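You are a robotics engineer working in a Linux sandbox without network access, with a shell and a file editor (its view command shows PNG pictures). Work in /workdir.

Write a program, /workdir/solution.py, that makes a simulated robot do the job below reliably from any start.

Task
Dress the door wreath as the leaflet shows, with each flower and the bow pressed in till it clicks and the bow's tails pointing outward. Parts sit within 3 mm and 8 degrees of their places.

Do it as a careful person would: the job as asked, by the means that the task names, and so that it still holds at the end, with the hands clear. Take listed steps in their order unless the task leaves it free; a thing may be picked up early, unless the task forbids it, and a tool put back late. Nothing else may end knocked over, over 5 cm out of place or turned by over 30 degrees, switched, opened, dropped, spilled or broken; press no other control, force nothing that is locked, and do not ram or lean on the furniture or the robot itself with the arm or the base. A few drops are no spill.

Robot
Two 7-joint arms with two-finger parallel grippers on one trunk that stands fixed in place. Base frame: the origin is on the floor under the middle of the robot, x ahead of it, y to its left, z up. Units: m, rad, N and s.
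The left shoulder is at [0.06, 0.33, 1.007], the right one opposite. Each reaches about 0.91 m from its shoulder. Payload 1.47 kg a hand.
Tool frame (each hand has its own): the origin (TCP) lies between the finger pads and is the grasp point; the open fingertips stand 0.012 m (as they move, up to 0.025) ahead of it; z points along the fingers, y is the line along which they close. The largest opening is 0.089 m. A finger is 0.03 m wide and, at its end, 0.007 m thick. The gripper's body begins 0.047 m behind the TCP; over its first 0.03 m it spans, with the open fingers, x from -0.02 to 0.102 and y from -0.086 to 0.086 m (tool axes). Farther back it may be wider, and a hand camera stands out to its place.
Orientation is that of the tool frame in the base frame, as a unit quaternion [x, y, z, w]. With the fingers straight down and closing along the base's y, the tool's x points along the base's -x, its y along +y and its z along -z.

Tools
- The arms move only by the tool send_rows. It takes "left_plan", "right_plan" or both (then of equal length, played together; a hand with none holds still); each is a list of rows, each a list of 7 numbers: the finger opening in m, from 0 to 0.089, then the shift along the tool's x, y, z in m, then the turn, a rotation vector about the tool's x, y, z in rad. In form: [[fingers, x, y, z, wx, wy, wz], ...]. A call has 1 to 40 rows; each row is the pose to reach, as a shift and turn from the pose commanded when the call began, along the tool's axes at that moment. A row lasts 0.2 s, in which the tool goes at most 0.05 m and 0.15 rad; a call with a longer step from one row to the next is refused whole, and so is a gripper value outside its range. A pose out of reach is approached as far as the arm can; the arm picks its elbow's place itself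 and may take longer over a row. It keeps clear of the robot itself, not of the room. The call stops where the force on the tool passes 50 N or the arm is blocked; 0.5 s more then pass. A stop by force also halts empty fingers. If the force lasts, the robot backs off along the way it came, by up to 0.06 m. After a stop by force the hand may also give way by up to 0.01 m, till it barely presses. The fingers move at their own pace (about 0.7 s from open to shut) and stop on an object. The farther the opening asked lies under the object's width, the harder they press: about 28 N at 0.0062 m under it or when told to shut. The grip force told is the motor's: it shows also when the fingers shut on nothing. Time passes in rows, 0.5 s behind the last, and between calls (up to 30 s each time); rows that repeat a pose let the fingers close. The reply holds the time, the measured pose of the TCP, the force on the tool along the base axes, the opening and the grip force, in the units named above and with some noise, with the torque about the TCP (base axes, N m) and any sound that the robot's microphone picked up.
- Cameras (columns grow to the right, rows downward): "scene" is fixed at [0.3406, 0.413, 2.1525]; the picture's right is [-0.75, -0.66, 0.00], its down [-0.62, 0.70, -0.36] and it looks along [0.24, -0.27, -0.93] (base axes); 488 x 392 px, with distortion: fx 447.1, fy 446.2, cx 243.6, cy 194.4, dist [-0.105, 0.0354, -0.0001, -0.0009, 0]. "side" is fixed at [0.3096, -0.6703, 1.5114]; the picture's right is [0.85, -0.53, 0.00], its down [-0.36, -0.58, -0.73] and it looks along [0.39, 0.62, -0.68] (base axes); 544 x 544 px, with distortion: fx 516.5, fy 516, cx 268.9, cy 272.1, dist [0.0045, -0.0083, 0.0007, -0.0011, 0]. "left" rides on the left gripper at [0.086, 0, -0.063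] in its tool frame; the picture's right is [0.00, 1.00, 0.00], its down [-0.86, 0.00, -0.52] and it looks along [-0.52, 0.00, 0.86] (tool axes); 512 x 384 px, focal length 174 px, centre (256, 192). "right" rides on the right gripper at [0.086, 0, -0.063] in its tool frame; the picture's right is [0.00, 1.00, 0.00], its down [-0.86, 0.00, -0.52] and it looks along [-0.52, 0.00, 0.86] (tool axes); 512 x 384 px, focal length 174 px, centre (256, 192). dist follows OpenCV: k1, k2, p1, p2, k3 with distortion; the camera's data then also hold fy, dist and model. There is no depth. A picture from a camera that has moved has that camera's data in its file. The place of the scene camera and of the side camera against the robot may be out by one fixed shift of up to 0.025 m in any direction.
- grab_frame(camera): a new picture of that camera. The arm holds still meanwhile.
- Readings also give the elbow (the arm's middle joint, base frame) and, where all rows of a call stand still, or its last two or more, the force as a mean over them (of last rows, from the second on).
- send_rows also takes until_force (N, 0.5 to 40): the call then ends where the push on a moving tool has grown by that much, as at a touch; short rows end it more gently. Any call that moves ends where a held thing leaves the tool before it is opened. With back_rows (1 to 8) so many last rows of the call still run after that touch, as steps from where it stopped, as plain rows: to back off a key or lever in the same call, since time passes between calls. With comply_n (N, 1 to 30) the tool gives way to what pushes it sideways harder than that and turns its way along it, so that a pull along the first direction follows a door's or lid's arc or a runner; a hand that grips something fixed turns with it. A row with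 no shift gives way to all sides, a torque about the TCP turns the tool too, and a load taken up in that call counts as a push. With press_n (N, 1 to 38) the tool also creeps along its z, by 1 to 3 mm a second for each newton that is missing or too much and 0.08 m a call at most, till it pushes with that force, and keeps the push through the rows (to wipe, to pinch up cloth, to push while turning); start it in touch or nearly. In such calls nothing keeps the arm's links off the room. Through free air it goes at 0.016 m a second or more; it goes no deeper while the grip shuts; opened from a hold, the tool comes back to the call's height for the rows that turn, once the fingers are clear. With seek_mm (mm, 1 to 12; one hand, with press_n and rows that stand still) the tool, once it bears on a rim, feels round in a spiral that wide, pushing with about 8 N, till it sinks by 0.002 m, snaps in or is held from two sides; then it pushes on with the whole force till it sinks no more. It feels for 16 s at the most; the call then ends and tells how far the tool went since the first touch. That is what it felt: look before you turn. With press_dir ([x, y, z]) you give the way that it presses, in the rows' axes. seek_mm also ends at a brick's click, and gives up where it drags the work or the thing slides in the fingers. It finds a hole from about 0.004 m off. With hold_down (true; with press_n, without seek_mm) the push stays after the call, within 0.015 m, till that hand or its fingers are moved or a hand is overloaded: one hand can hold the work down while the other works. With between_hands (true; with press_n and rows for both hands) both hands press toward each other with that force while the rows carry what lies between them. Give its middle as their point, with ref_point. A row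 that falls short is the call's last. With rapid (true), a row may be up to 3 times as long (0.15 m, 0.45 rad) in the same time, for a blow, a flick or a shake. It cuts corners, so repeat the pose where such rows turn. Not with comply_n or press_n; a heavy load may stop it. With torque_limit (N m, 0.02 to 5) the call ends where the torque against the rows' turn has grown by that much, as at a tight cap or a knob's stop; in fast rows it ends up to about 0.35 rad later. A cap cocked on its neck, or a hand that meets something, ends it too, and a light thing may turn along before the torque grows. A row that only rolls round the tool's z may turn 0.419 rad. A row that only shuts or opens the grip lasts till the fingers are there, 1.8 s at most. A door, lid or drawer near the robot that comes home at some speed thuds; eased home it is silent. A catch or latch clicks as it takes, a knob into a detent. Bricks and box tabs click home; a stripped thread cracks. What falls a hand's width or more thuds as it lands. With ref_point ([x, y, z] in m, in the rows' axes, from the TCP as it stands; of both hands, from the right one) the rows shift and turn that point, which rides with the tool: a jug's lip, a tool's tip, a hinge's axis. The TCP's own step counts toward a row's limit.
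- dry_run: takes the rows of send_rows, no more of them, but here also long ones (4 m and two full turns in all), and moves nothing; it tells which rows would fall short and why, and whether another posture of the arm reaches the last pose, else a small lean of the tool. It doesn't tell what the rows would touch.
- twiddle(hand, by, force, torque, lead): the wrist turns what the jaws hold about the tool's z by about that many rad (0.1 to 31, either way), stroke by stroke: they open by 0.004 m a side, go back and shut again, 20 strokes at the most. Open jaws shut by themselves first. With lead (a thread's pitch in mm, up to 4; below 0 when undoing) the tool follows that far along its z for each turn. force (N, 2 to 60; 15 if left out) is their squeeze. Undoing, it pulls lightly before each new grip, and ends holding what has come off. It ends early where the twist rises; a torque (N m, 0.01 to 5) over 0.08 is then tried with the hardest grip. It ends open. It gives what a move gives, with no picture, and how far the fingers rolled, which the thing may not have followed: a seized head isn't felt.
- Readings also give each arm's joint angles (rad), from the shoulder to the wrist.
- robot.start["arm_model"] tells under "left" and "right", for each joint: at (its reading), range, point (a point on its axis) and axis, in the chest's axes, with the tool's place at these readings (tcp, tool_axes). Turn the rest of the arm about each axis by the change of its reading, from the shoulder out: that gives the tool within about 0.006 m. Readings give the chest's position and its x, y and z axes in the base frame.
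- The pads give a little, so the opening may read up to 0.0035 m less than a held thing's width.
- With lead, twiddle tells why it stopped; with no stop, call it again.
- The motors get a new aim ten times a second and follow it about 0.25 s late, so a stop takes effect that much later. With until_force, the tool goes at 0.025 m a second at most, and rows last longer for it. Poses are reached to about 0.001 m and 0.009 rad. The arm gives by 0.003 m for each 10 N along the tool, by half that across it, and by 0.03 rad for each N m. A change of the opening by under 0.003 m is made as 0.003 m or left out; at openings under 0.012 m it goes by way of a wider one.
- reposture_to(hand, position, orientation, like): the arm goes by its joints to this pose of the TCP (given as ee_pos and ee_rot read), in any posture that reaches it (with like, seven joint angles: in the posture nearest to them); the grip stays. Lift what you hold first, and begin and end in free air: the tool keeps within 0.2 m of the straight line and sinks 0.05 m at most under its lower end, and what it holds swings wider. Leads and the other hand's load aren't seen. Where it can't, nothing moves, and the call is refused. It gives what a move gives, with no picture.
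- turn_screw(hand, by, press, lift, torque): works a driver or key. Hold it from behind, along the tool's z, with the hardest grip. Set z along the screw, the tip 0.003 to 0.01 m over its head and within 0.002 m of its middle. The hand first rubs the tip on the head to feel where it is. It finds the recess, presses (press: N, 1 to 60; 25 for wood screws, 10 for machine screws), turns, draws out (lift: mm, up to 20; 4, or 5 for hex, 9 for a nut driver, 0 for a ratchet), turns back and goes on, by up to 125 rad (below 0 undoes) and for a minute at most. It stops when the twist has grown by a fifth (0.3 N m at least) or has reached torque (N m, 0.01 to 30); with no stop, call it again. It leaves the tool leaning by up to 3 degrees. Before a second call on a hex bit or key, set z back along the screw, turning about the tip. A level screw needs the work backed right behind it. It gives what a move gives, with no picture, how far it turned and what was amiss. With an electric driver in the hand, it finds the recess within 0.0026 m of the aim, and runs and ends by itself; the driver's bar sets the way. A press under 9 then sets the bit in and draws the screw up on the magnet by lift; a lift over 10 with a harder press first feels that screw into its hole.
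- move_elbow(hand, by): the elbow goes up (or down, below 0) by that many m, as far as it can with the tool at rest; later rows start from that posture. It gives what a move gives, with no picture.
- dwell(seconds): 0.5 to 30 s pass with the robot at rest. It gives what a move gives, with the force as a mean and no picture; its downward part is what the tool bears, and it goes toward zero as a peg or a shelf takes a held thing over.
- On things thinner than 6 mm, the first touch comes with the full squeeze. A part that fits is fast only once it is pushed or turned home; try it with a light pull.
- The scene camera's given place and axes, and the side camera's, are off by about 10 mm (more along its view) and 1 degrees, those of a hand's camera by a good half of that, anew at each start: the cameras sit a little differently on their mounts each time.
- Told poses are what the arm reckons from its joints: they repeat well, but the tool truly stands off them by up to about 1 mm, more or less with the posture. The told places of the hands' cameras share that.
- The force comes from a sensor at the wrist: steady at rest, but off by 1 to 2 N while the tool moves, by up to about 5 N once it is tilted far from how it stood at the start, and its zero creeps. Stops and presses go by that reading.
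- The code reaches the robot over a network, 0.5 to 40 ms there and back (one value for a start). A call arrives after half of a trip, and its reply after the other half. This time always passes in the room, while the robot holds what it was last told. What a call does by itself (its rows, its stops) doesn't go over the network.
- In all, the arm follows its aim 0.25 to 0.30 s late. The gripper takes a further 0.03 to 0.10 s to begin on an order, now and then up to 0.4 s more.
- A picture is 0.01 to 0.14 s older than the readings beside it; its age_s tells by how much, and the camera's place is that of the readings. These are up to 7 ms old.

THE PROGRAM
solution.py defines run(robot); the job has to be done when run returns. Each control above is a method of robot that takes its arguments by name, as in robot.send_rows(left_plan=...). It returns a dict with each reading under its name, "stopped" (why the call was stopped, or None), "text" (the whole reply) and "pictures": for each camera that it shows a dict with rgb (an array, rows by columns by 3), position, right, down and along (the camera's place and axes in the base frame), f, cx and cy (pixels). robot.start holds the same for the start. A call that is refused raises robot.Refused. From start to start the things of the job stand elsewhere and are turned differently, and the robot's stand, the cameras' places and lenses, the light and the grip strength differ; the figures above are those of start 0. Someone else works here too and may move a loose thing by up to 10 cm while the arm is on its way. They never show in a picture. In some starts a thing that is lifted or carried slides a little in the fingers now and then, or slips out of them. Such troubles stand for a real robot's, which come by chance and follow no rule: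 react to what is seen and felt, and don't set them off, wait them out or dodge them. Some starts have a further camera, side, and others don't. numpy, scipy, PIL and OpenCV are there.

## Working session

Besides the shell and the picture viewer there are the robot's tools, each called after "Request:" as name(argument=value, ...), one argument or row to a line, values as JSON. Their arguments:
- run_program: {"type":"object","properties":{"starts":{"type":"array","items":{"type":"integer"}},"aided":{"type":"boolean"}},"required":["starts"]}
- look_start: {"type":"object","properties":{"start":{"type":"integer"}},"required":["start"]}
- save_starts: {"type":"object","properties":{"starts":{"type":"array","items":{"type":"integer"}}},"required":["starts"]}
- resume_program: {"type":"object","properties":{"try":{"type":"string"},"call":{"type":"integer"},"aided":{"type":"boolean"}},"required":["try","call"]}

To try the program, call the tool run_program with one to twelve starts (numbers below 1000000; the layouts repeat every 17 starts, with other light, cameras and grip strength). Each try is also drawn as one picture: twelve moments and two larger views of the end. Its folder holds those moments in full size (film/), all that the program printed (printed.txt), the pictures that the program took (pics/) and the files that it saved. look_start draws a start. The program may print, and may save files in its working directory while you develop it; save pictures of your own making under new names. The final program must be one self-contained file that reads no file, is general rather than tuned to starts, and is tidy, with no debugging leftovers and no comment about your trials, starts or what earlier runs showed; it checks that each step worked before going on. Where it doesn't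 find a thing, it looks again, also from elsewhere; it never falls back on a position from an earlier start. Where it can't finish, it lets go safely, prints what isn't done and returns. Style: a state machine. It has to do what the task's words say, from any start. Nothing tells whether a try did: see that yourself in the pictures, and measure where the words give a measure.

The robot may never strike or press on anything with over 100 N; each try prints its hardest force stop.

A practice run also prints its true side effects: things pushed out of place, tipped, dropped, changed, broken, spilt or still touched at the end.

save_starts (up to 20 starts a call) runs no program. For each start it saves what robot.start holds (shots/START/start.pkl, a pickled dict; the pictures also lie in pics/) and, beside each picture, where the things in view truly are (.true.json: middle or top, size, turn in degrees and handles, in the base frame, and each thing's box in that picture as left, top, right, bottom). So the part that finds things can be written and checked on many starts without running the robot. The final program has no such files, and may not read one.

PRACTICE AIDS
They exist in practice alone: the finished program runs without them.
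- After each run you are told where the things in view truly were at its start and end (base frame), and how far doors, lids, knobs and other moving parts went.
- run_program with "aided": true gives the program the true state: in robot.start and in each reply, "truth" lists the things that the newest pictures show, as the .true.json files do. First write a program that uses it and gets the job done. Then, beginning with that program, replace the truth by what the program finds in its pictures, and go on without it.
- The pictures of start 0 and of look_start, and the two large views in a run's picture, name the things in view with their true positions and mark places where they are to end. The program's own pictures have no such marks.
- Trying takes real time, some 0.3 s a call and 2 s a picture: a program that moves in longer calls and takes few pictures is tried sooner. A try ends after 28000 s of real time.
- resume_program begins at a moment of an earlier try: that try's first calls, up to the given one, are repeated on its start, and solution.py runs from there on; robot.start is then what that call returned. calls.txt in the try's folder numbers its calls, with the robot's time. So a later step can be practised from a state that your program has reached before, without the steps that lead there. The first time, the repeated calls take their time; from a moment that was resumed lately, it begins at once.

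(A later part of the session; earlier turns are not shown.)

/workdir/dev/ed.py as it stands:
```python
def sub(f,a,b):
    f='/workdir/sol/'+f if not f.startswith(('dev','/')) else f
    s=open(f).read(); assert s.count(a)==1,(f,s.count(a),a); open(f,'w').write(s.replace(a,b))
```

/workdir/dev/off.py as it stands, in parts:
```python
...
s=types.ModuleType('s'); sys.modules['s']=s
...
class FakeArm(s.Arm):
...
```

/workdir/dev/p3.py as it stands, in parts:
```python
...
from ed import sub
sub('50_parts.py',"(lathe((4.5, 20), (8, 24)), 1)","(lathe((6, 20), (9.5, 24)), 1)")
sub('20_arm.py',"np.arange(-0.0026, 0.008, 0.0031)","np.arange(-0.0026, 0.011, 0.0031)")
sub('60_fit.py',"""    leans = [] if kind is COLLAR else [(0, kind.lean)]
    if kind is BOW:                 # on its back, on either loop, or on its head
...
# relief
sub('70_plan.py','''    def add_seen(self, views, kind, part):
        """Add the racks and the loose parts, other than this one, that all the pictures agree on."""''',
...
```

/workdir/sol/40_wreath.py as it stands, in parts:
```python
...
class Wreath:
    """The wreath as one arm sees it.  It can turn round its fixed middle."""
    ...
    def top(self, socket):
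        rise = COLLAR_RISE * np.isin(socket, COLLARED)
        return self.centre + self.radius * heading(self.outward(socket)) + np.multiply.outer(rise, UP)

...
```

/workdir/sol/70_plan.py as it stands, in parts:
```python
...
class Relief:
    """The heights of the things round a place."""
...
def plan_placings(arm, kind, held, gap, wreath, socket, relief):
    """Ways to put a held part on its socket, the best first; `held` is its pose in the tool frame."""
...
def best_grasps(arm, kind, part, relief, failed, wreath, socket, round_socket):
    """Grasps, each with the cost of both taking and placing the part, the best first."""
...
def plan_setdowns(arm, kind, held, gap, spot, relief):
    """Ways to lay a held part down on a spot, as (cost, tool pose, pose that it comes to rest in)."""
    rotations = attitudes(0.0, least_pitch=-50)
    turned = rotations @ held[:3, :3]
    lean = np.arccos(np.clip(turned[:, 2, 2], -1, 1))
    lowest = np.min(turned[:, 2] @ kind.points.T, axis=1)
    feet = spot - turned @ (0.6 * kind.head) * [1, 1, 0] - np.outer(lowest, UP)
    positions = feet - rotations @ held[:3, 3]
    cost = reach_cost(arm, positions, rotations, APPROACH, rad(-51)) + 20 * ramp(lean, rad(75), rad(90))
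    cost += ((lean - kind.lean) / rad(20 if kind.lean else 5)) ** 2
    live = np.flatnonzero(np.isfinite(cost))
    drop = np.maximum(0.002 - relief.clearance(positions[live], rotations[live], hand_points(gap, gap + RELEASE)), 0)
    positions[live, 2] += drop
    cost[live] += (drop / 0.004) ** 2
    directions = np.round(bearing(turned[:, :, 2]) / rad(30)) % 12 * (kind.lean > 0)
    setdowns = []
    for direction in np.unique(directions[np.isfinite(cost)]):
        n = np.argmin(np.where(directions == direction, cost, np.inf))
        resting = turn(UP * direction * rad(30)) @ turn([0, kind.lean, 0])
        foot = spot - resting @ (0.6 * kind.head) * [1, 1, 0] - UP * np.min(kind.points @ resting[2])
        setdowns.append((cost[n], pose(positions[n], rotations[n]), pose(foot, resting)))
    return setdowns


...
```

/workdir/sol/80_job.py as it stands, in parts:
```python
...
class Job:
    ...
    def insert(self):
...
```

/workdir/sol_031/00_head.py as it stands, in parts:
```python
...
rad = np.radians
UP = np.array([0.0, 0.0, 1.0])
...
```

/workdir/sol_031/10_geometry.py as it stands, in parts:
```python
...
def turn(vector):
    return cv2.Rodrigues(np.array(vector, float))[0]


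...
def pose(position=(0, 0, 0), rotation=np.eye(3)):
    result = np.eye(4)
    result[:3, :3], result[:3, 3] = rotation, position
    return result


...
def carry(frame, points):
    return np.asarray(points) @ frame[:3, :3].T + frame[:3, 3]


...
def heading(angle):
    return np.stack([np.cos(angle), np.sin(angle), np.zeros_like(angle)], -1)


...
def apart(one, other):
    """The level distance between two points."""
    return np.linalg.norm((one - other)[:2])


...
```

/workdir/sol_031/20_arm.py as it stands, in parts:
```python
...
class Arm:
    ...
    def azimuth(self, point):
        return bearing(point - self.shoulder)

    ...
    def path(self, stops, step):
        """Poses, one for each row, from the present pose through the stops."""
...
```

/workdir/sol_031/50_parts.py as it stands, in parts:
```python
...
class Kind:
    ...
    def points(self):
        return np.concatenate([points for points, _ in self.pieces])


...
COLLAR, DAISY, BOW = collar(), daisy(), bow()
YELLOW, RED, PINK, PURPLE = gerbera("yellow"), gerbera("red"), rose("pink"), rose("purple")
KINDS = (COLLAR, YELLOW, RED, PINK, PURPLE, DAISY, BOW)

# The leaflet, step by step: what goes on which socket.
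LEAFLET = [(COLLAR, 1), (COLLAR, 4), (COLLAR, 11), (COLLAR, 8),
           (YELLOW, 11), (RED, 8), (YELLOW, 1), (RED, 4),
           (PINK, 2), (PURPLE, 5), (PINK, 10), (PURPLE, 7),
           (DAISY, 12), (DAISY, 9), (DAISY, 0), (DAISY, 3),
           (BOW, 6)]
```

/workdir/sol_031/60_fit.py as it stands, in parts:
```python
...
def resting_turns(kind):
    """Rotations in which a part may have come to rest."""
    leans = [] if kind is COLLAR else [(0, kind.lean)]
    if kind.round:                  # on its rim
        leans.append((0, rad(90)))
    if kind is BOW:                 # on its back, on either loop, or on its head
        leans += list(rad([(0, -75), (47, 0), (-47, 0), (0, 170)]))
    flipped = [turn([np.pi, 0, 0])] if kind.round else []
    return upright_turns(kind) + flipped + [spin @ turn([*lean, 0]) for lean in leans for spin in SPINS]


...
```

```bash
cd /workdir && for f in runs/02[5-9]*/printed.txt runs/030*/printed.txt runs/03[23]*/printed.txt; do grep -B1 "close pictures do not" $f | grep "fit #" | sed "s|^|$(echo $f | cut -d/ -f2)|" ; done | awk '{print}' | sed 's/  */ /g' | sort -t q -k2 | awk -F' q' '$2+0>0.1' | cut -c1-130; echo; for f in runs/02[5-9]*/printed.txt runs/030*/printed.txt runs/03[23]*/printed.txt; do grep -B1 "close pictures do not" $f | grep "fit #"; done | wc -l
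```

```text
026_start39 fit #358 q0.20 at [0.588 1.004 0.773] tilt 105
026_start36 fit #446 q0.25 at [ 0.676 -0.066 0.778] tilt 29
026_start36 fit #443 q0.26 at [ 0.676 -0.063 0.773] tilt 30
026_start36 fit #464 q0.26 at [ 0.677 -0.062 0.772] tilt 30
026_start39 fit #340 q0.27 at [0.566 1.008 0.761] tilt 88
026_start39 fit #310 q0.27 at [0.566 1.008 0.762] tilt 90
026_start39 fit #361 q0.28 at [0.566 1.008 0.763] tilt 90
026_start38 fit #295 q0.30 at [ 0.667 -0.06 0.773] tilt 171 | err [ 1.4 -1.6 2.6] true tilt 90
026_start36 fit #385 q0.30 at [0.57 1.008 0.762] tilt 117
026_start38 fit #415 q0.30 at [0.587 1.005 0.774] tilt 120
026_start36 fit #401 q0.31 at [ 0.679 -0.056 0.767] tilt 0
026_start36 fit #419 q0.31 at [ 0.679 -0.059 0.774] tilt 0
027_start44 fit #254 q0.31 at [ 0.679 -0.07 0.772] tilt 96 | err [ 1. 1.8 -7.1] true tilt 117
026_start38 fit #400 q0.31 at [0.568 1.008 0.768] tilt 117
026_start38 fit #388 q0.31 at [0.568 1.008 0.768] tilt 120
026_start38 fit #394 q0.31 at [0.568 1.009 0.768] tilt 118
026_start36 fit #431 q0.32 at [ 0.676 -0.058 0.768] tilt 0
026_start36 fit #452 q0.32 at [ 0.677 -0.056 0.766] tilt 0
026_start36 fit #425 q0.32 at [ 0.677 -0.057 0.766] tilt 0
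026_start36 fit #437 q0.32 at [ 0.677 -0.057 0.767] tilt 0
026_start36 fit #458 q0.32 at [ 0.677 -0.059 0.77 ] tilt 0
026_start36 fit #422 q0.32 at [ 0.686 -0.054 0.767] tilt 0
026_start38 fit #409 q0.32 at [0.568 1.007 0.77 ] tilt 117
026_start38 fit #385 q0.32 at [0.568 1.008 0.769] tilt 121
026_start38 fit #382 q0.32 at [0.569 1.008 0.769] tilt 123
026_start38 fit #368 q0.33 at [ 0.667 -0.06 0.773] tilt 170 | err [ 0.9 -1.6 3.1] true tilt 90
026_start36 fit #461 q0.33 at [ 0.686 -0.054 0.768] tilt 0
026_start36 fit #455 q0.33 at [ 0.687 -0.054 0.767] tilt 0
026_start36 fit #428 q0.33 at [ 0.688 -0.054 0.768] tilt 0
026_start36 fit #404 q0.33 at [ 0.688 -0.055 0.77 ] tilt 0
026_start36 fit #440 q0.33 at [ 0.689 -0.054 0.768] tilt 0
026_start36 fit #434 q0.33 at [ 0.689 -0.054 0.769] tilt 0
026_start36 fit #449 q0.33 at [ 0.689 -0.055 0.772] tilt 0
026_start36 fit #416 q0.33 at [ 0.694 -0.109 0.766] tilt 0
026_start38 fit #357 q0.34 at [ 0.667 -0.06 0.773] tilt 170 | err [ 1.2 -1.8 2.6] true tilt 90
026_start38 fit #391 q0.34 at [0.568 1.007 0.771] tilt 124
026_start36 fit #373 q0.34 at [0.569 1.008 0.769] tilt 127
026_start36 fit #391 q0.35 at [0.569 1.008 0.768] tilt 130
026_start38 fit #412 q0.35 at [0.569 1.009 0.768] tilt 128
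026_start38 fit #435 q0.36 at [ 0.667 -0.06 0.773] tilt 169 | err [ 1. -1.6 3.2] true tilt 90
026_start38 fit #449 q0.36 at [ 0.667 -0.06 0.773] tilt 171 | err [ 1.1 -1.9 2.6] true tilt 90
026_start36 fit #382 q0.36 at [0.568 1.007 0.774] tilt 132
026_start36 fit #370 q0.36 at [0.568 1.008 0.771] tilt 133
026_start38 fit #403 q0.36 at [0.57 1.009 0.767] tilt 132
026_start38 fit #319 q0.37 at [ 0.667 -0.06 0.773] tilt 172 | err [ 1.2 -2.1 2.6] true tilt 90
026_start36 fit #364 q0.37 at [0.569 1.008 0.769] tilt 133
026_start38 fit #379 q0.38 at [ 0.667 -0.06 0.772] tilt 170 | err [ 1.3 -1.8 2. ] true tilt 90
026_start38 fit #424 q0.40 at [ 0.667 -0.06 0.772] tilt 170 | err [ 1.2 -1.9 2.4] true tilt 90
026_start39 fit #334 q0.41 at [0.562 0.998 0.73 ] tilt 0
026_start38 fit #406 q0.41 at [0.562 1. 0.726] tilt 0
026_start36 fit #376 q0.41 at [0.568 1.008 0.772] tilt 138
026_start36 fit #367 q0.41 at [0.568 1.009 0.771] tilt 135
025_start44 fit #284 q0.42 at [0.56 0.049 0.75 ] tilt 0
026_start39 fit #346 q0.42 at [0.562 0.997 0.728] tilt 0
026_start39 fit #352 q0.42 at [0.562 0.997 0.73 ] tilt 0
026_start39 fit #322 q0.42 at [0.562 0.998 0.728] tilt 0
026_start39 fit #343 q0.42 at [0.562 0.998 0.728] tilt 0
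026_start39 fit #364 q0.42 at [0.562 0.998 0.728] tilt 0
026_start39 fit #331 q0.42 at [0.562 0.998 0.729] tilt 0
026_start39 fit #355 q0.42 at [0.562 0.998 0.729] tilt 0
026_start38 fit #397 q0.42 at [0.562 0.999 0.728] tilt 0
026_start39 fit #307 q0.42 at [0.563 0.998 0.726] tilt 0
026_start39 fit #319 q0.42 at [0.563 0.998 0.728] tilt 0
026_start39 fit #328 q0.42 at [0.563 0.998 0.728] tilt 0
026_start36 fit #388 q0.42 at [0.569 1.007 0.772] tilt 141
026_start36 fit #379 q0.42 at [0.57 1.008 0.768] tilt 141
033_start35 fit #213 q0.42 at [0.579 0.173 0.785] tilt 105 | err [-0.9 -1.3 3.5] true tilt 104 yawerr -141.3
026_start36 fit #361 q0.42 at [0.594 1.006 0.78 ] tilt 140
025_start44 fit #232 q0.43 at [0.56 0.049 0.75 ] tilt 0
025_start44 fit #295 q0.43 at [0.56 0.05 0.75] tilt 0
026_start39 fit #304 q0.43 at [0.562 0.998 0.728] tilt 0
026_start39 fit #316 q0.43 at [0.562 0.998 0.728] tilt 0
026_start39 fit #337 q0.43 at [0.563 0.997 0.728] tilt 0
026_start39 fit #301 q0.43 at [0.566 1.003 0.733] tilt 28
025_start44 fit #275 q0.44 at [0.56 0.05 0.749] tilt 0
025_start44 fit #243 q0.44 at [0.56 0.05 0.751] tilt 0
025_start44 fit #306 q0.44 at [0.56 0.05 0.75] tilt 0
026_start39 fit #349 q0.44 at [0.565 1.004 0.73 ] tilt 23
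026_start39 fit #325 q0.44 at [0.566 1.001 0.732] tilt 22
026_start39 fit #313 q0.44 at [0.566 1.001 0.733] tilt 24
026_start34 fit #253 q0.44 at [0.666 0.037 0.771] tilt 176 | err [ 3.9 -0.4 0.7] true tilt 90
026_start36 fit #394 q0.45 at [0.568 1.007 0.774] tilt 146
025_start44 fit #272 q0.45 at [0.664 0.169 0.752] tilt 0

125
```

```bash
cd /workdir && python - <<'E'
import sys; sys.path.insert(0,'dev')
from ed import sub
sub('50_parts.py','''KINDS = (COLLAR, YELLOW, RED, PINK, PURPLE, DAISY, BOW)
''','''KINDS = (COLLAR, YELLOW, RED, PINK, PURPLE, DAISY, BOW)
BOW_BACK_LEAN = rad(69)             # its tilt when it lies with the tails up
''')
sub('60_fit.py','''        leans += list(rad([(0, -75), (47, 0), (-47, 0), (0, 170)]))''','''        leans += [(0, -BOW_BACK_LEAN), *rad([(47, 0), (-47, 0), (0, 170)])]''')
sub('70_plan.py','''    lowest = np.min(turned[:, 2] @ kind.points.T, axis=1)
''','''    tails_up = (turned[:, 2, 0] > 0) & (kind is BOW)
    resting_lean = np.where(tails_up, BOW_BACK_LEAN, kind.lean)
    lowest = np.min(turned[:, 2] @ kind.points.T, axis=1)
''')
sub('70_plan.py','''    cost += ((lean - kind.lean) / rad(20 if kind.lean else 5)) ** 2''','''    cost += ((lean - resting_lean) / rad(20 if kind.lean else 5)) ** 2''')
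sub('70_plan.py','''    setdowns = []
    for direction in np.unique(directions[np.isfinite(cost)]):
        n = np.argmin(np.where(directions == direction, cost, np.inf))
        resting = turn(UP * direction * rad(30)) @ turn([0, kind.lean, 0])
''','''    outcomes, setdowns = directions + 12 * tails_up, []
    for outcome in np.unique(outcomes[np.isfinite(cost)]):
        n = np.argmin(np.where(outcomes == outcome, cost, np.inf))
        resting = turn(UP * directions[n] * rad(30)) @ turn([0, resting_lean[n], 0]) @ turn(UP * np.pi * tails_up[n])
''')
E
cat > dev/chain.py <<'E'
import sys,time; sys.path[:0]=['/workdir/dev']
from off import *
from multiprocessing import Pool
A=[FakeArm('left'),FakeArm('right')]
def sim(arg):
    line,rx,ry,yaw,yc=arg; kind,socket=s.LEAFLET[line]; placed=s.LEAFLET[:line]
    w=s.Wreath(np.array([0.68,yc,0.767]),0.0); top=w.top(socket); rs=s.Relief(top,w,placed)
    taker=lambda spot:min(A,key=lambda a:s.apart(spot,a.shoulder)+0.3*s.apart(top,a.shoulder))
    R=s.turn(s.UP*np.radians(yaw))@s.turn(np.radians([rx,ry,0])); spot=np.array([0.66,yc,0.749])
    part=s.pose(spot-R@(0.6*kind.head)*[1,1,0]-s.UP*np.min(kind.points@R[2]),R); out=''
    for n in range(5):
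        head=s.carry(part,kind.head); a=taker(head); G=s.best_grasps(a,kind,part,s.Relief(head,w,placed),(),w,socket,rs)
        if not G: return out+'N'
        g=G[0]; held=np.linalg.inv(g.tool)@part; P=s.plan_placings(a,kind,held,g.hold.width+0.002,w,socket,rs)
        if P and (P[0].cost<s.DETOUR or n>0): return out+'.'
        spot=w.centre-0.02*s.heading(a.azimuth(w.centre)); spot[2]=0.749; rel=s.Relief(spot,w,placed)
        def whole(sd):
            again=s.best_grasps(taker(spot),kind,sd[2],rel,(),w,socket,rs); return sd[0]+(again[0].cost if again else 3*s.DETOUR)
        c,tool,part=min(s.plan_setdowns(a,kind,held,g.hold.width,spot,rel),key=whole); out+='b' if kind is s.BOW and part[2,0]>0 else 's'
    return out+'LOOP'
if __name__=='__main__':
    with Pool(2) as p:
        for line,poses in [(16,[(0,-69),(0,33),(47,0),(0,170)])]:
            for rx,ry in poses:
                for yc in (-0.05,0.15):
                    print(s.LEAFLET[line][0].name,(rx,ry),yc,p.map(sim,[(line,rx,ry,y,yc) for y in range(0,360,45)]),flush=True)
E
time timeout 560 python dev/chain.py
```

```text
bow (0, -69) -0.05 ['.', '.', '.', '.', 'b.', 'b.', '.', '.']
bow (0, -69) 0.15 ['.', '.', '.', '.', '.', '.', '.', '.']
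bow (0, 33) -0.05 ['.', '.', '.', '.', '.', '.', '.', '.']
bow (0, 33) 0.15 ['.', '.', '.', '.', '.', '.', '.', '.']
bow (47, 0) -0.05 ['.', '.', '.', '.', '.', '.', '.', '.']
bow (47, 0) 0.15 ['.', '.', '.', '.', '.', '.', '.', '.']
bow (0, 170) -0.05 ['s.', 's.', 's.', 's.', 's.', 's.', 's.', 's.']
bow (0, 170) 0.15 ['s.', 's.', 's.', 's.', 's.', 's.', 's.', 's.']
real	1m38.112s
user	3m10.295s
sys	0m0.633s
```

```bash
cd /workdir && ls sol dev && cat sol/*.py > solution.py && wc solution.py && awk 'length>120' solution.py | head && python -c "import solution"
```

```text
dev:
base.py
brief.py
cal.pkl
cal0.py
calchk.py
cases.pkl
chain.py
collar_bias.py
dist.py
drops.py
e1.py
e2.py
e3.py
e4.py
e5.py
e6.py
e_bow.py
e_flip.py
e_flip2.py
e_flip3.py
e_post.py
ed.py
fing.py
fits.pkl
geo.py
kin.py
kin0.py
ld.py
off.py
p1.py
p2.py
p3.py
reach.py
reach2.py
recal.py
stats.py
t_cal.py
t_cal2.py
t_cal3.py
t_fit.py
t_plan.py
t_shape.py
t_show.py
tail_collect.py
tail_drag.py
tail_drop.py
tail_log.py
tail_stress.py
taps.py
toldchk.py
v1.py
v10.py
v11.py
v12.pkl
v12.py
v13.py
v14.py
v15.py
v16.py
v17.py
v18.py
v19.py
v2.py
v20.py
v21.py
v22.py
v23.py
v24.py
v25.py
v26.py
v27.py
v3.py
v30.py
v31.py
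v32.py
v33.py
v34.py
v35.py
v36.py
v37.py
v38.py
v39.py
v4.py
v5.py
v6.py
v7.py
v8.pkl
v8.py
v9.py

sol:
00_head.py
10_geometry.py
20_arm.py
30_view.py
40_wreath.py
50_parts.py
60_fit.py
70_plan.py
80_job.py
 1764 10052 84926 solution.py
```

```bash
cd /workdir && cat sol/*.py | sed -n 1,520p
```

```text
"""Dress the door wreath as the leaflet shows.

Both hand cameras are first calibrated on the wreath's sockets.  Each part is then found,
picked, measured in the fingers by the other hand's camera, set on its socket, checked and
pressed till it clicks.  `Job`, at the end of the file, is the state machine that does this;
a state that does not work out raises `Trouble`, and the machine goes on from RECOVER.

Poses are 4 x 4 matrices in the base frame; units are m, rad and N.
"""
from dataclasses import dataclass, field, replace
from enum import Enum, auto
from itertools import chain, cycle, islice, product

import cv2
import numpy as np
from scipy.optimize import least_squares
from scipy.spatial.transform import Rotation

rad = np.radians
UP = np.array([0.0, 0.0, 1.0])


class Trouble(Exception):
    """A step did not work out."""


# ---------------------------------------------------------------------------- geometry

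def turn(vector):
    return cv2.Rodrigues(np.array(vector, float))[0]


def turn_vector(matrix):
    return Rotation.from_matrix(matrix).as_rotvec()


def pose(position=(0, 0, 0), rotation=np.eye(3)):
    result = np.eye(4)
    result[:3, :3], result[:3, 3] = rotation, position
    return result


def moved(frame, shift):
    return pose(frame[:3, 3] + shift, frame[:3, :3])


def carry(frame, points):
    return np.asarray(points) @ frame[:3, :3].T + frame[:3, 3]


def unit(vector):
    return vector / np.linalg.norm(vector, axis=-1, keepdims=True)


def heading(angle):
    return np.stack([np.cos(angle), np.sin(angle), np.zeros_like(angle)], -1)


def bearing(vector):
    return np.arctan2(vector[..., 1], vector[..., 0])


def apart(one, other):
    """The level distance between two points."""
    return np.linalg.norm((one - other)[:2])


def wrapped(angle):
    return (angle + np.pi) % (2 * np.pi) - np.pi


def swing(start, end):
    """The shortest turn, as a vector, that takes one direction to another."""
    axis = np.cross(start, end)
    size = np.linalg.norm(axis)
    return axis / size * np.arctan2(size, start @ end) if size > 1e-9 else np.zeros(3)


def tilt(frame):
    return np.arccos(np.clip(frame[2, 2], -1, 1))


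def on_its_head(frame):
    return bool(tilt(frame) > rad(100))


def attitude(twist, pitch=0.0, roll=0.0):
    """Tool axes: fingers down with the camera toward `twist`, then pitched camera-up."""
    return turn(UP * twist) @ np.diag([1.0, -1.0, -1.0]) @ turn([roll, pitch, 0.0])


def attitude_angles(rotation):
    """The inverse of `attitude`."""
    level = turn(swing(rotation[:, 2], -UP)) @ rotation
    roll, pitch, _ = turn_vector(level.T @ rotation)
    return np.array([bearing(level[:, 0]), pitch, roll])


# ---------------------------------------------------------------------------- arms

OPEN = 0.089
CAMERA_MOUNT = pose([0.086, 0.0, -0.063], turn([0, -rad(31.1), 0]) @ turn([0, 0, rad(90)]))
CAMERA_AIM = unit(np.array([-0.4, 0.0, 0.92]))      # a line of sight that the fingers leave free
ARM_LENGTH, WRIST_TO_TCP, WRIST_OFFSET = 0.6488, 0.2468, 0.076
TWIST_RANGE = rad(145)
TRAVEL_HEIGHT, SWING_HEIGHT = 0.875, 0.95
# Joint angles with the elbow up and out; the shoulder can do this in two ways.
EASY_POSTURES = np.array([[-1.6, 0.75, 1.71, 2.15, -0.97, 0.93, 0.56],
                          [1.54, -0.75, -1.43, 2.15, -0.97, 0.93, 0.56]])


def fingertip(gap):
    """How far the fingertips stand ahead of the TCP at this opening."""
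    return np.interp(gap, [0, 0.02, 0.035, 0.045, 0.055, 0.07, OPEN],
                     [0.0244, 0.0252, 0.0245, 0.0234, 0.022, 0.0187, 0.0121])


class Link:
    """The connection to the robot, with its newest readings."""

    def __init__(self, robot):
        self.robot, self.reading = robot, robot.start
        self.clicks = 0

    def send(self, **order):
        try:
            self.reading = self.robot.send_rows(**order)
        except self.robot.Refused as refusal:
            raise Trouble(f"a move was refused: {refusal}")
        self.clicks += "snap" in self.reading["text"]
        return self.reading


class Arm:
    def __init__(self, link, side):
        self.link, self.side = link, side
        self.sign = 1 if side == "left" else -1
        self.shoulder = np.array([0.06, 0.33 * self.sign, 1.007])
        self.parking = pose([0.45, 0.40 * self.sign, 0.98], attitude(0, rad(20)))
        self.asked_gap = OPEN
        self.mount = CAMERA_MOUNT
        self.joint_errors = np.zeros(7)     # how far the joints truly stand off their readings
        self.model = {name: np.array(value) for name, value in link.robot.start["arm_model"][side].items()}
        self.roll_sign = np.sign(-self.model["axis"][6] @ self.model["tool_axes"][2])

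    def read(self, name):
        return self.link.reading[f"{self.side}_{name}"]

    @property
    def pose(self):
        told = pose(self.read("ee_pos"), Rotation.from_quat(self.read("ee_rot")).as_matrix())
        return self.corrected(told, self.joints)

    @property
    def gap(self):
        return self.read("finger_gap")

    @property
    def grip_force(self):
        return self.read("grasp_force")

    @property
    def joints(self):
        return np.array(self.read("joint angles"))

    @property
    def wrist_flipped(self):
        forearm_roll, wrist_bend = self.joints[4:6]
        return wrist_bend < 0 or abs(forearm_roll) > 2.7

    def pose_at(self, joints):
        frame, model = pose(self.shoulder[2] * UP), self.model
        for point, axis, angle in zip(model["point"], model["axis"], joints - model["at"]):
            frame = frame @ pose(point, turn(angle * unit(axis))) @ pose(-point)
        return frame @ pose(model["tcp"], model["tool_axes"].T)

    def corrected(self, told, joints):
        """The tool's true pose, for one that the robot reckons from these readings of the joints."""
        return self.pose_at(joints + self.joint_errors) @ np.linalg.inv(self.pose_at(joints)) @ told

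    def azimuth(self, point):
        return bearing(point - self.shoulder)

    def slack(self, position, direction):
        """Spare reach with the TCP at `position` and the fingers along `direction`."""
        span = position - WRIST_TO_TCP * direction - self.shoulder
        along = np.sum(span * direction, -1)
        across = np.linalg.norm(span - along[..., None] * direction, axis=-1)
        return ARM_LENGTH - np.hypot(along, across - WRIST_OFFSET)

    def coordinates(self, frame, wrist_roll=0.0):
        """Position, twist, pitch and roll; the twist lies on the turn that the wrist allows."""
        angles = attitude_angles(frame[:3, :3])
        middle = self.azimuth(frame[:3, 3]) + wrist_roll
        angles[0] = middle + wrapped(angles[0] - middle)
        return np.r_[frame[:3, 3], angles]

    def path(self, stops, step):
        """Poses, one for each row, from the present pose through the stops."""
        here = self.coordinates(self.pose, np.clip(self.roll_sign * self.joints[6], -0.5, 0.5))
        poses = []
        for stop in stops:
            there = self.coordinates(stop)
            change = there - here
            rows = max(np.linalg.norm(change[:3]) / step, np.linalg.norm(change[3:]) / 0.12)
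            if rows < 0.03 and stop is not stops[-1]:
                continue
            for share in np.linspace(0, 1, int(rows) + 2)[1:]:
                point = here + share * change
                poses.append(pose(point[:3], attitude(*point[3:])))
            here = there
        return poses

    def rows(self, poses):
        steps = np.linalg.inv(self.pose) @ np.array(poses)
        return [[self.asked_gap, *s[:3, 3].tolist(), *turn_vector(s[:3, :3]).tolist()] for s in steps]

    def send(self, rows, **options):
        return self.link.send(**{f"{self.side}_plan": rows}, **options)

    def can_follow(self, *stops):
        poses = self.path(stops, 0.1)
        kept = np.unique(np.linspace(0, len(poses) - 1, 40).round().astype(int))
        try:
            reply = self.link.robot.dry_run(**{f"{self.side}_plan": self.rows([poses[k] for k in kept])})
        except self.link.robot.Refused:
            return False
        return "every row is in reach" in reply["text"]

    def miss(self, goal):
        """How far the tool is from a pose, with turns counted at a lever of 0.05 m."""
        error = np.linalg.inv(goal) @ self.pose
        return np.linalg.norm(np.r_[error[:3, 3], 0.05 * turn_vector(error[:3, :3])])

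    def move(self, *stops, step=0.04, within=0.003):
        """Go through free air; a stop on the way or a missed goal is a trouble."""
        goal = stops[-1]
        for _ in range(3):
            poses = self.path(stops, step) + [goal] * 2
            for first in range(0, len(poses), 20):
                stretch = poses[first:first + 20]
                reply = self.send(self.rows(stretch))
                if reply["stopped"]:
                    raise Trouble(reply["stopped"])
                if self.miss(stretch[-1]) > 0.01:
                    break
            if not within < self.miss(goal) < 0.03:
                break
            stops = [goal]
        if self.miss(goal) > max(within, 0.0015):
            raise Trouble(f"the {self.side} arm fell short")

    def reposture(self, goal, like):
        """Go to a pose by the joints, in a posture like the one given; tell whether it went."""
        try:
            self.link.reading = self.link.robot.reposture_to(
                hand=self.side, position=goal[:3, 3].tolist(), like=like.tolist(),
                orientation=Rotation.from_matrix(goal[:3, :3]).as_quat().tolist())
        except self.link.robot.Refused:
            return False
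        return self.miss(goal) < 0.01

    def unwind(self):
        """Go to an easy posture in small steps of the joints, which a loaded hand can also take."""
        easy = min(EASY_POSTURES, key=lambda posture: np.abs(posture - self.joints).sum())
        for joints in np.linspace(self.joints, easy, int(np.abs(easy - self.joints).max() / 0.3) + 2)[1:]:
            self.reposture(self.raised(self.pose_at(joints), SWING_HEIGHT, -np.inf), joints)

    def feel(self, goal, force=2.0, step=0.004):
        """Go straight to a pose until something is touched; tell whether it was."""
        poses = self.path([goal], step)
        return bool(self.send(self.rows(poses[:40]), until_force=force)["stopped"])

    def set_gap(self, gap):
        self.asked_gap = float(np.clip(gap, 0, OPEN))
        return self.send([[self.asked_gap, 0, 0, 0, 0, 0, 0]] * 3)

    def grip(self, hold):
        """Close in small steps, so as not to crush the part; tell whether it is held."""
        for under in np.arange(-0.0026, 0.011, 0.0031):
            self.set_gap(hold.width - under)
            if self.grip_force > hold.force:
                return under > -0.002 and self.holds()
        return False

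    def holds(self):
        return self.grip_force > 1.5 and self.gap > 0.0015

    def within_reach(self, frame, spare=0.012):
        """The pose, drawn toward the shoulder as far as needed."""
        while self.slack(frame[:3, 3], frame[:3, 2]) < spare:
            frame = moved(frame, -0.005 * heading(self.azimuth(frame[:3, 3])))
        return frame

    def raised(self, frame, height, spare=0.004):
        return self.within_reach(moved(frame, UP * max(0.0, height - frame[2, 3])), spare)

    def get_to(self, goal, *ahead, within=0.003):
        """Go to a pose over the things on the table, in a posture that also reaches `ahead`.

        Tells whether the arm found a way.
        """
        def straight():
            stops = [self.raised(self.pose, TRAVEL_HEIGHT), self.raised(goal, TRAVEL_HEIGHT), goal]
            if not self.can_follow(*stops, *ahead):
                return False
            self.move(*stops, within=within)
            return True

        if not self.wrist_flipped and straight():
            return True
        place = self.pose[:3, 3]
        backed = moved(self.pose, -0.04 * ramp(place[0], 0.55, 0.6) * heading(self.azimuth(place)))
        self.move(self.raised(backed, SWING_HEIGHT, 0.04), within=np.inf)
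        if self.pose[2, 3] > TRAVEL_HEIGHT:
            if self.reposture(self.raised(goal, SWING_HEIGHT, 0.02), EASY_POSTURES[0]) and straight():
                return True
            self.unwind()
        return straight()

    def travel(self, goal, within=0.003):
        if not self.get_to(goal, within=within):
            raise Trouble(f"the {self.side} arm cannot reach there")

    def park(self):
        if self.miss(self.parking) > 0.03:
            self.travel(self.parking, within=0.02)

    def viewpoint(self, target, distance, rotation, floor):
        """A pose no lower than `floor` from which the hand camera sees the target."""
        position = target - rotation @ (distance * CAMERA_AIM + CAMERA_MOUNT[:3, 3])
        position[2] = max(position[2], floor)
        return self.within_reach(pose(position, rotation))

    def look(self):
        picture = self.link.robot.grab_frame(camera=self.side)["pictures"][self.side]
        return View(picture, self)


# ---------------------------------------------------------------------------- pictures

# Hue range in degrees, and the saturations between which a pixel fades into the colour.
COLOURS = {
    "green": (72, 150, 0.12, 0.34),
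    "red": (-8, 15, 0.12, 0.52),
    "pink": (-48, -3, 0.10, 0.32),
    "purple": (240, 310, 0.10, 0.32),
    "blue": (203, 238, 0.16, 0.52),
    "yellow": (39, 70, 0.18, 0.66),
    "amber": (36, 56, 0.25, 0.66),
    "brown": (20, 41, 0.14, 0.28),
    "wood": (21, 39, 0.16, 0.38),
    "loop": (-25, 10, 0.06, 0.24),
}
LOOK_ALIKE = ({"red", "pink"}, {"yellow", "amber"}, {"green"}, {"purple"})


def ramp(value, low, high):
    return np.clip((value - low) / (high - low), 0, 1)


def shade(rgb, colour):
    """How much, from 0 to 1, each pixel has of a colour."""
    hue, saturation, value = cv2.split(cv2.cvtColor(rgb, cv2.COLOR_RGB2HSV))
    if colour == "white":
        return ramp(saturation, 0.35, 0.15) * ramp(value, 0.15, 0.3)
    first, last, faint, full = COLOURS[colour]
    off = np.abs((hue - (first + last) / 2 + 180) % 360 - 180) - (last - first) / 2
    return ramp(off, 3, -3) * ramp(saturation, faint, full) * ramp(saturation * value, 0.02, 0.05)


def blackness(rgb):
    """1 where a picture shows the black fingers, or nothing."""
    brightest = rgb.max(-1)
    return ((brightest < 0.33) & (np.ptp(rgb, axis=-1) < 0.02 + 0.1 * brightest)).astype(np.float32)


def disc(radius):
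    return cv2.getStructuringElement(cv2.MORPH_ELLIPSE, (2 * radius + 1,) * 2)


def summit(image):
    """The row and column of an image's highest inner cell, to a fraction of a cell."""
    inner = image[1:-1, 1:-1]
    i, j = np.add(np.unravel_index(inner.argmax(), inner.shape), 1)
    fine = [(a - c) / min(2 * (a - 2 * b + c), -1e-9) for a, b, c in (image[i - 1:i + 2, j], image[i, j - 1:j + 2])]
    return np.array([i, j]) + np.clip(fine, -1, 1)


class Chart:
    """A level grid of points round a centre, for looking at a plane from straight above."""

    def __init__(self, centre, half, cell):
        self.centre, self.cell = np.array(centre, float), cell
        self.half = np.round(np.broadcast_to(half, 2) / cell).astype(int)
        self.points = self.point(np.moveaxis(np.indices(2 * self.half + 1), 0, -1))

    def point(self, index):
        level = (np.asarray(index) - self.half) * self.cell
        return self.centre + np.concatenate([level, np.zeros_like(level[..., :1])], -1)

    def index(self, points):
        return (points[..., :2] - self.centre[:2]) / self.cell + self.half

    def lookup(self, image, points):
        index = np.clip(np.round(self.index(points)).astype(int), 0, 2 * self.half)
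        return image[index[..., 0], index[..., 1]]

    def rings(self, image, *bands):
        """For each cell, the weighted sum of the image's means over bands (inner, outer, weight)."""
        size = int(max(outer for _, outer, _ in bands) / self.cell) + 2
        radius = np.hypot(*np.mgrid[-size:size + 1, -size:size + 1]) * self.cell
        kernel = 0
        for inner, outer, weight in bands:
            band = ramp(np.minimum(radius - inner if inner else 1, outer - radius), -self.cell, self.cell)
            kernel = kernel + weight * band / band.sum()
        return cv2.filter2D(image, -1, kernel.astype(np.float32))


class View:
    """A picture from a hand camera, white-balanced, with the pose that it was taken from."""
    HAND_ROW = 325          # from here down the picture shows only the hand

    def __init__(self, picture, arm):
        axes = np.array([picture[name] for name in ("right", "down", "along")]).T
        self.arm, self.joints = arm, arm.joints
        self.told = pose(arm.read("ee_pos"), axes @ CAMERA_MOUNT[:3, :3].T)
        self.focal, self.middle = picture["f"], np.array([picture["cx"], picture["cy"]], float)
        rgb = cv2.GaussianBlur(picture["rgb"].astype(np.float32), (0, 0), 0.5)
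        sample = rgb[:250:3, ::3].reshape(-1, 3)
        bright = sample[sample.min(1) >= np.percentile(sample.min(1), 60)]
        self.rgb = rgb / np.maximum(np.median(bright, axis=0), 1)

    @property
    def tool(self):
        return self.arm.corrected(self.told, self.joints)

    @property
    def camera(self):
        return self.tool @ self.arm.mount

    def project(self, points):
        local = carry(np.linalg.inv(self.camera), points)
        return local[..., :2] / np.maximum(local[..., 2:], 1e-3) * self.focal + self.middle

    def sample(self, points):
        """The picture's colours at a grid of points; black where it does not show them."""
        pixels = self.project(points).astype(np.float32)
        return cv2.remap(self.rgb[:self.HAND_ROW], pixels[..., 0], pixels[..., 1], cv2.INTER_LINEAR)


# ---------------------------------------------------------------------------- the wreath

SOCKETS = 13                        # counted anticlockwise from the hanging loop
COLLARED = (1, 4, 8, 11)            # these stand higher than the others
SOCKET_STEP = 2 * np.pi / SOCKETS
SOCKET_RISE, COLLAR_RISE = 0.027, 0.004
NOMINAL_TABLE = 0.74
TABLE_HALF_LENGTH, TABLE_FRONT = 0.66, 0.21         # how far the table's edges are from the wreath's middle


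@dataclass
class Wreath:
    """The wreath as one arm sees it.  It can turn round its fixed middle."""
    centre: np.ndarray              # at the height of the socket tops
    angle: float                    # toward the hanging loop
    radius: float = 0.12

    @property
    def table(self):
        return self.centre[2] - SOCKET_RISE

    def outward(self, socket):
        return self.angle + (np.asarray(socket) + 0.5) * SOCKET_STEP

    def top(self, socket):
        rise = COLLAR_RISE * np.isin(socket, COLLARED)
        return self.centre + self.radius * heading(self.outward(socket)) + np.multiply.outer(rise, UP)

    def seated(self, kind, socket):
        """The pose that a part ends in."""
        return pose(self.top(socket) - kind.seat * UP, turn(UP * self.outward(socket)))


def loop_angle(view, centre):
    """The direction of the hanging loop from the wreath's middle, or None."""
    chart = Chart(centre - 0.012 * UP, 0.21, 0.0015)
    match = chart.rings(shade(view.sample(chart.points), "loop"),
                        (0.008, 0.016, 1.0), (0, 0.005, -1.0), (0.020, 0.027, -1.5))
    angles = rad(np.arange(0.0, 360.0))
    scores = np.max([chart.lookup(match, chart.centre + r * heading(angles))
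                     for r in np.arange(0.150, 0.170, 0.002)], axis=0)
    return wrapped(angles[scores.argmax()]) if scores.max() > 0.1 else None


def find_wreath(view):
    """The wreath's rough place from one picture, or None."""
    chart = Chart([0.72, 0.0, NOMINAL_TABLE + 0.02], (0.4, 0.6), 0.003)
    match = chart.rings(shade(view.sample(chart.points), "brown"),
                        (0.098, 0.138, 1.0), (0, 0.07, -1.0), (0.158, 0.17, -0.5))
    if match.max() < 0.5:
        return None
    centre = chart.point(np.unravel_index(match.argmax(), match.shape))
    centre[2] = NOMINAL_TABLE + SOCKET_RISE
    angle = loop_angle(view, centre)
    return None if angle is None else Wreath(centre, angle)


def socket_match(view, chart):
    """How much each cell looks like the middle of a socket's brass rim."""
    rgb = view.sample(chart.points)
    brass = 0.5 * (rgb[..., 0] + rgb[..., 1]) - 0.7 * rgb[..., 2]
    return chart.rings(brass, (0.0037, 0.0064, 1.0), (0, 0.0034, -0.6), (0.0068, 0.0082, -0.4))


def sight_socket(view, guess, reach):
    """The top of a socket within `reach` of a guess at its height, or None."""
    chart = Chart(guess, reach + 0.009, 0.0004)
    pixel = view.project(guess)
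    if np.any(np.abs(pixel - view.middle) > view.middle - 12):
```

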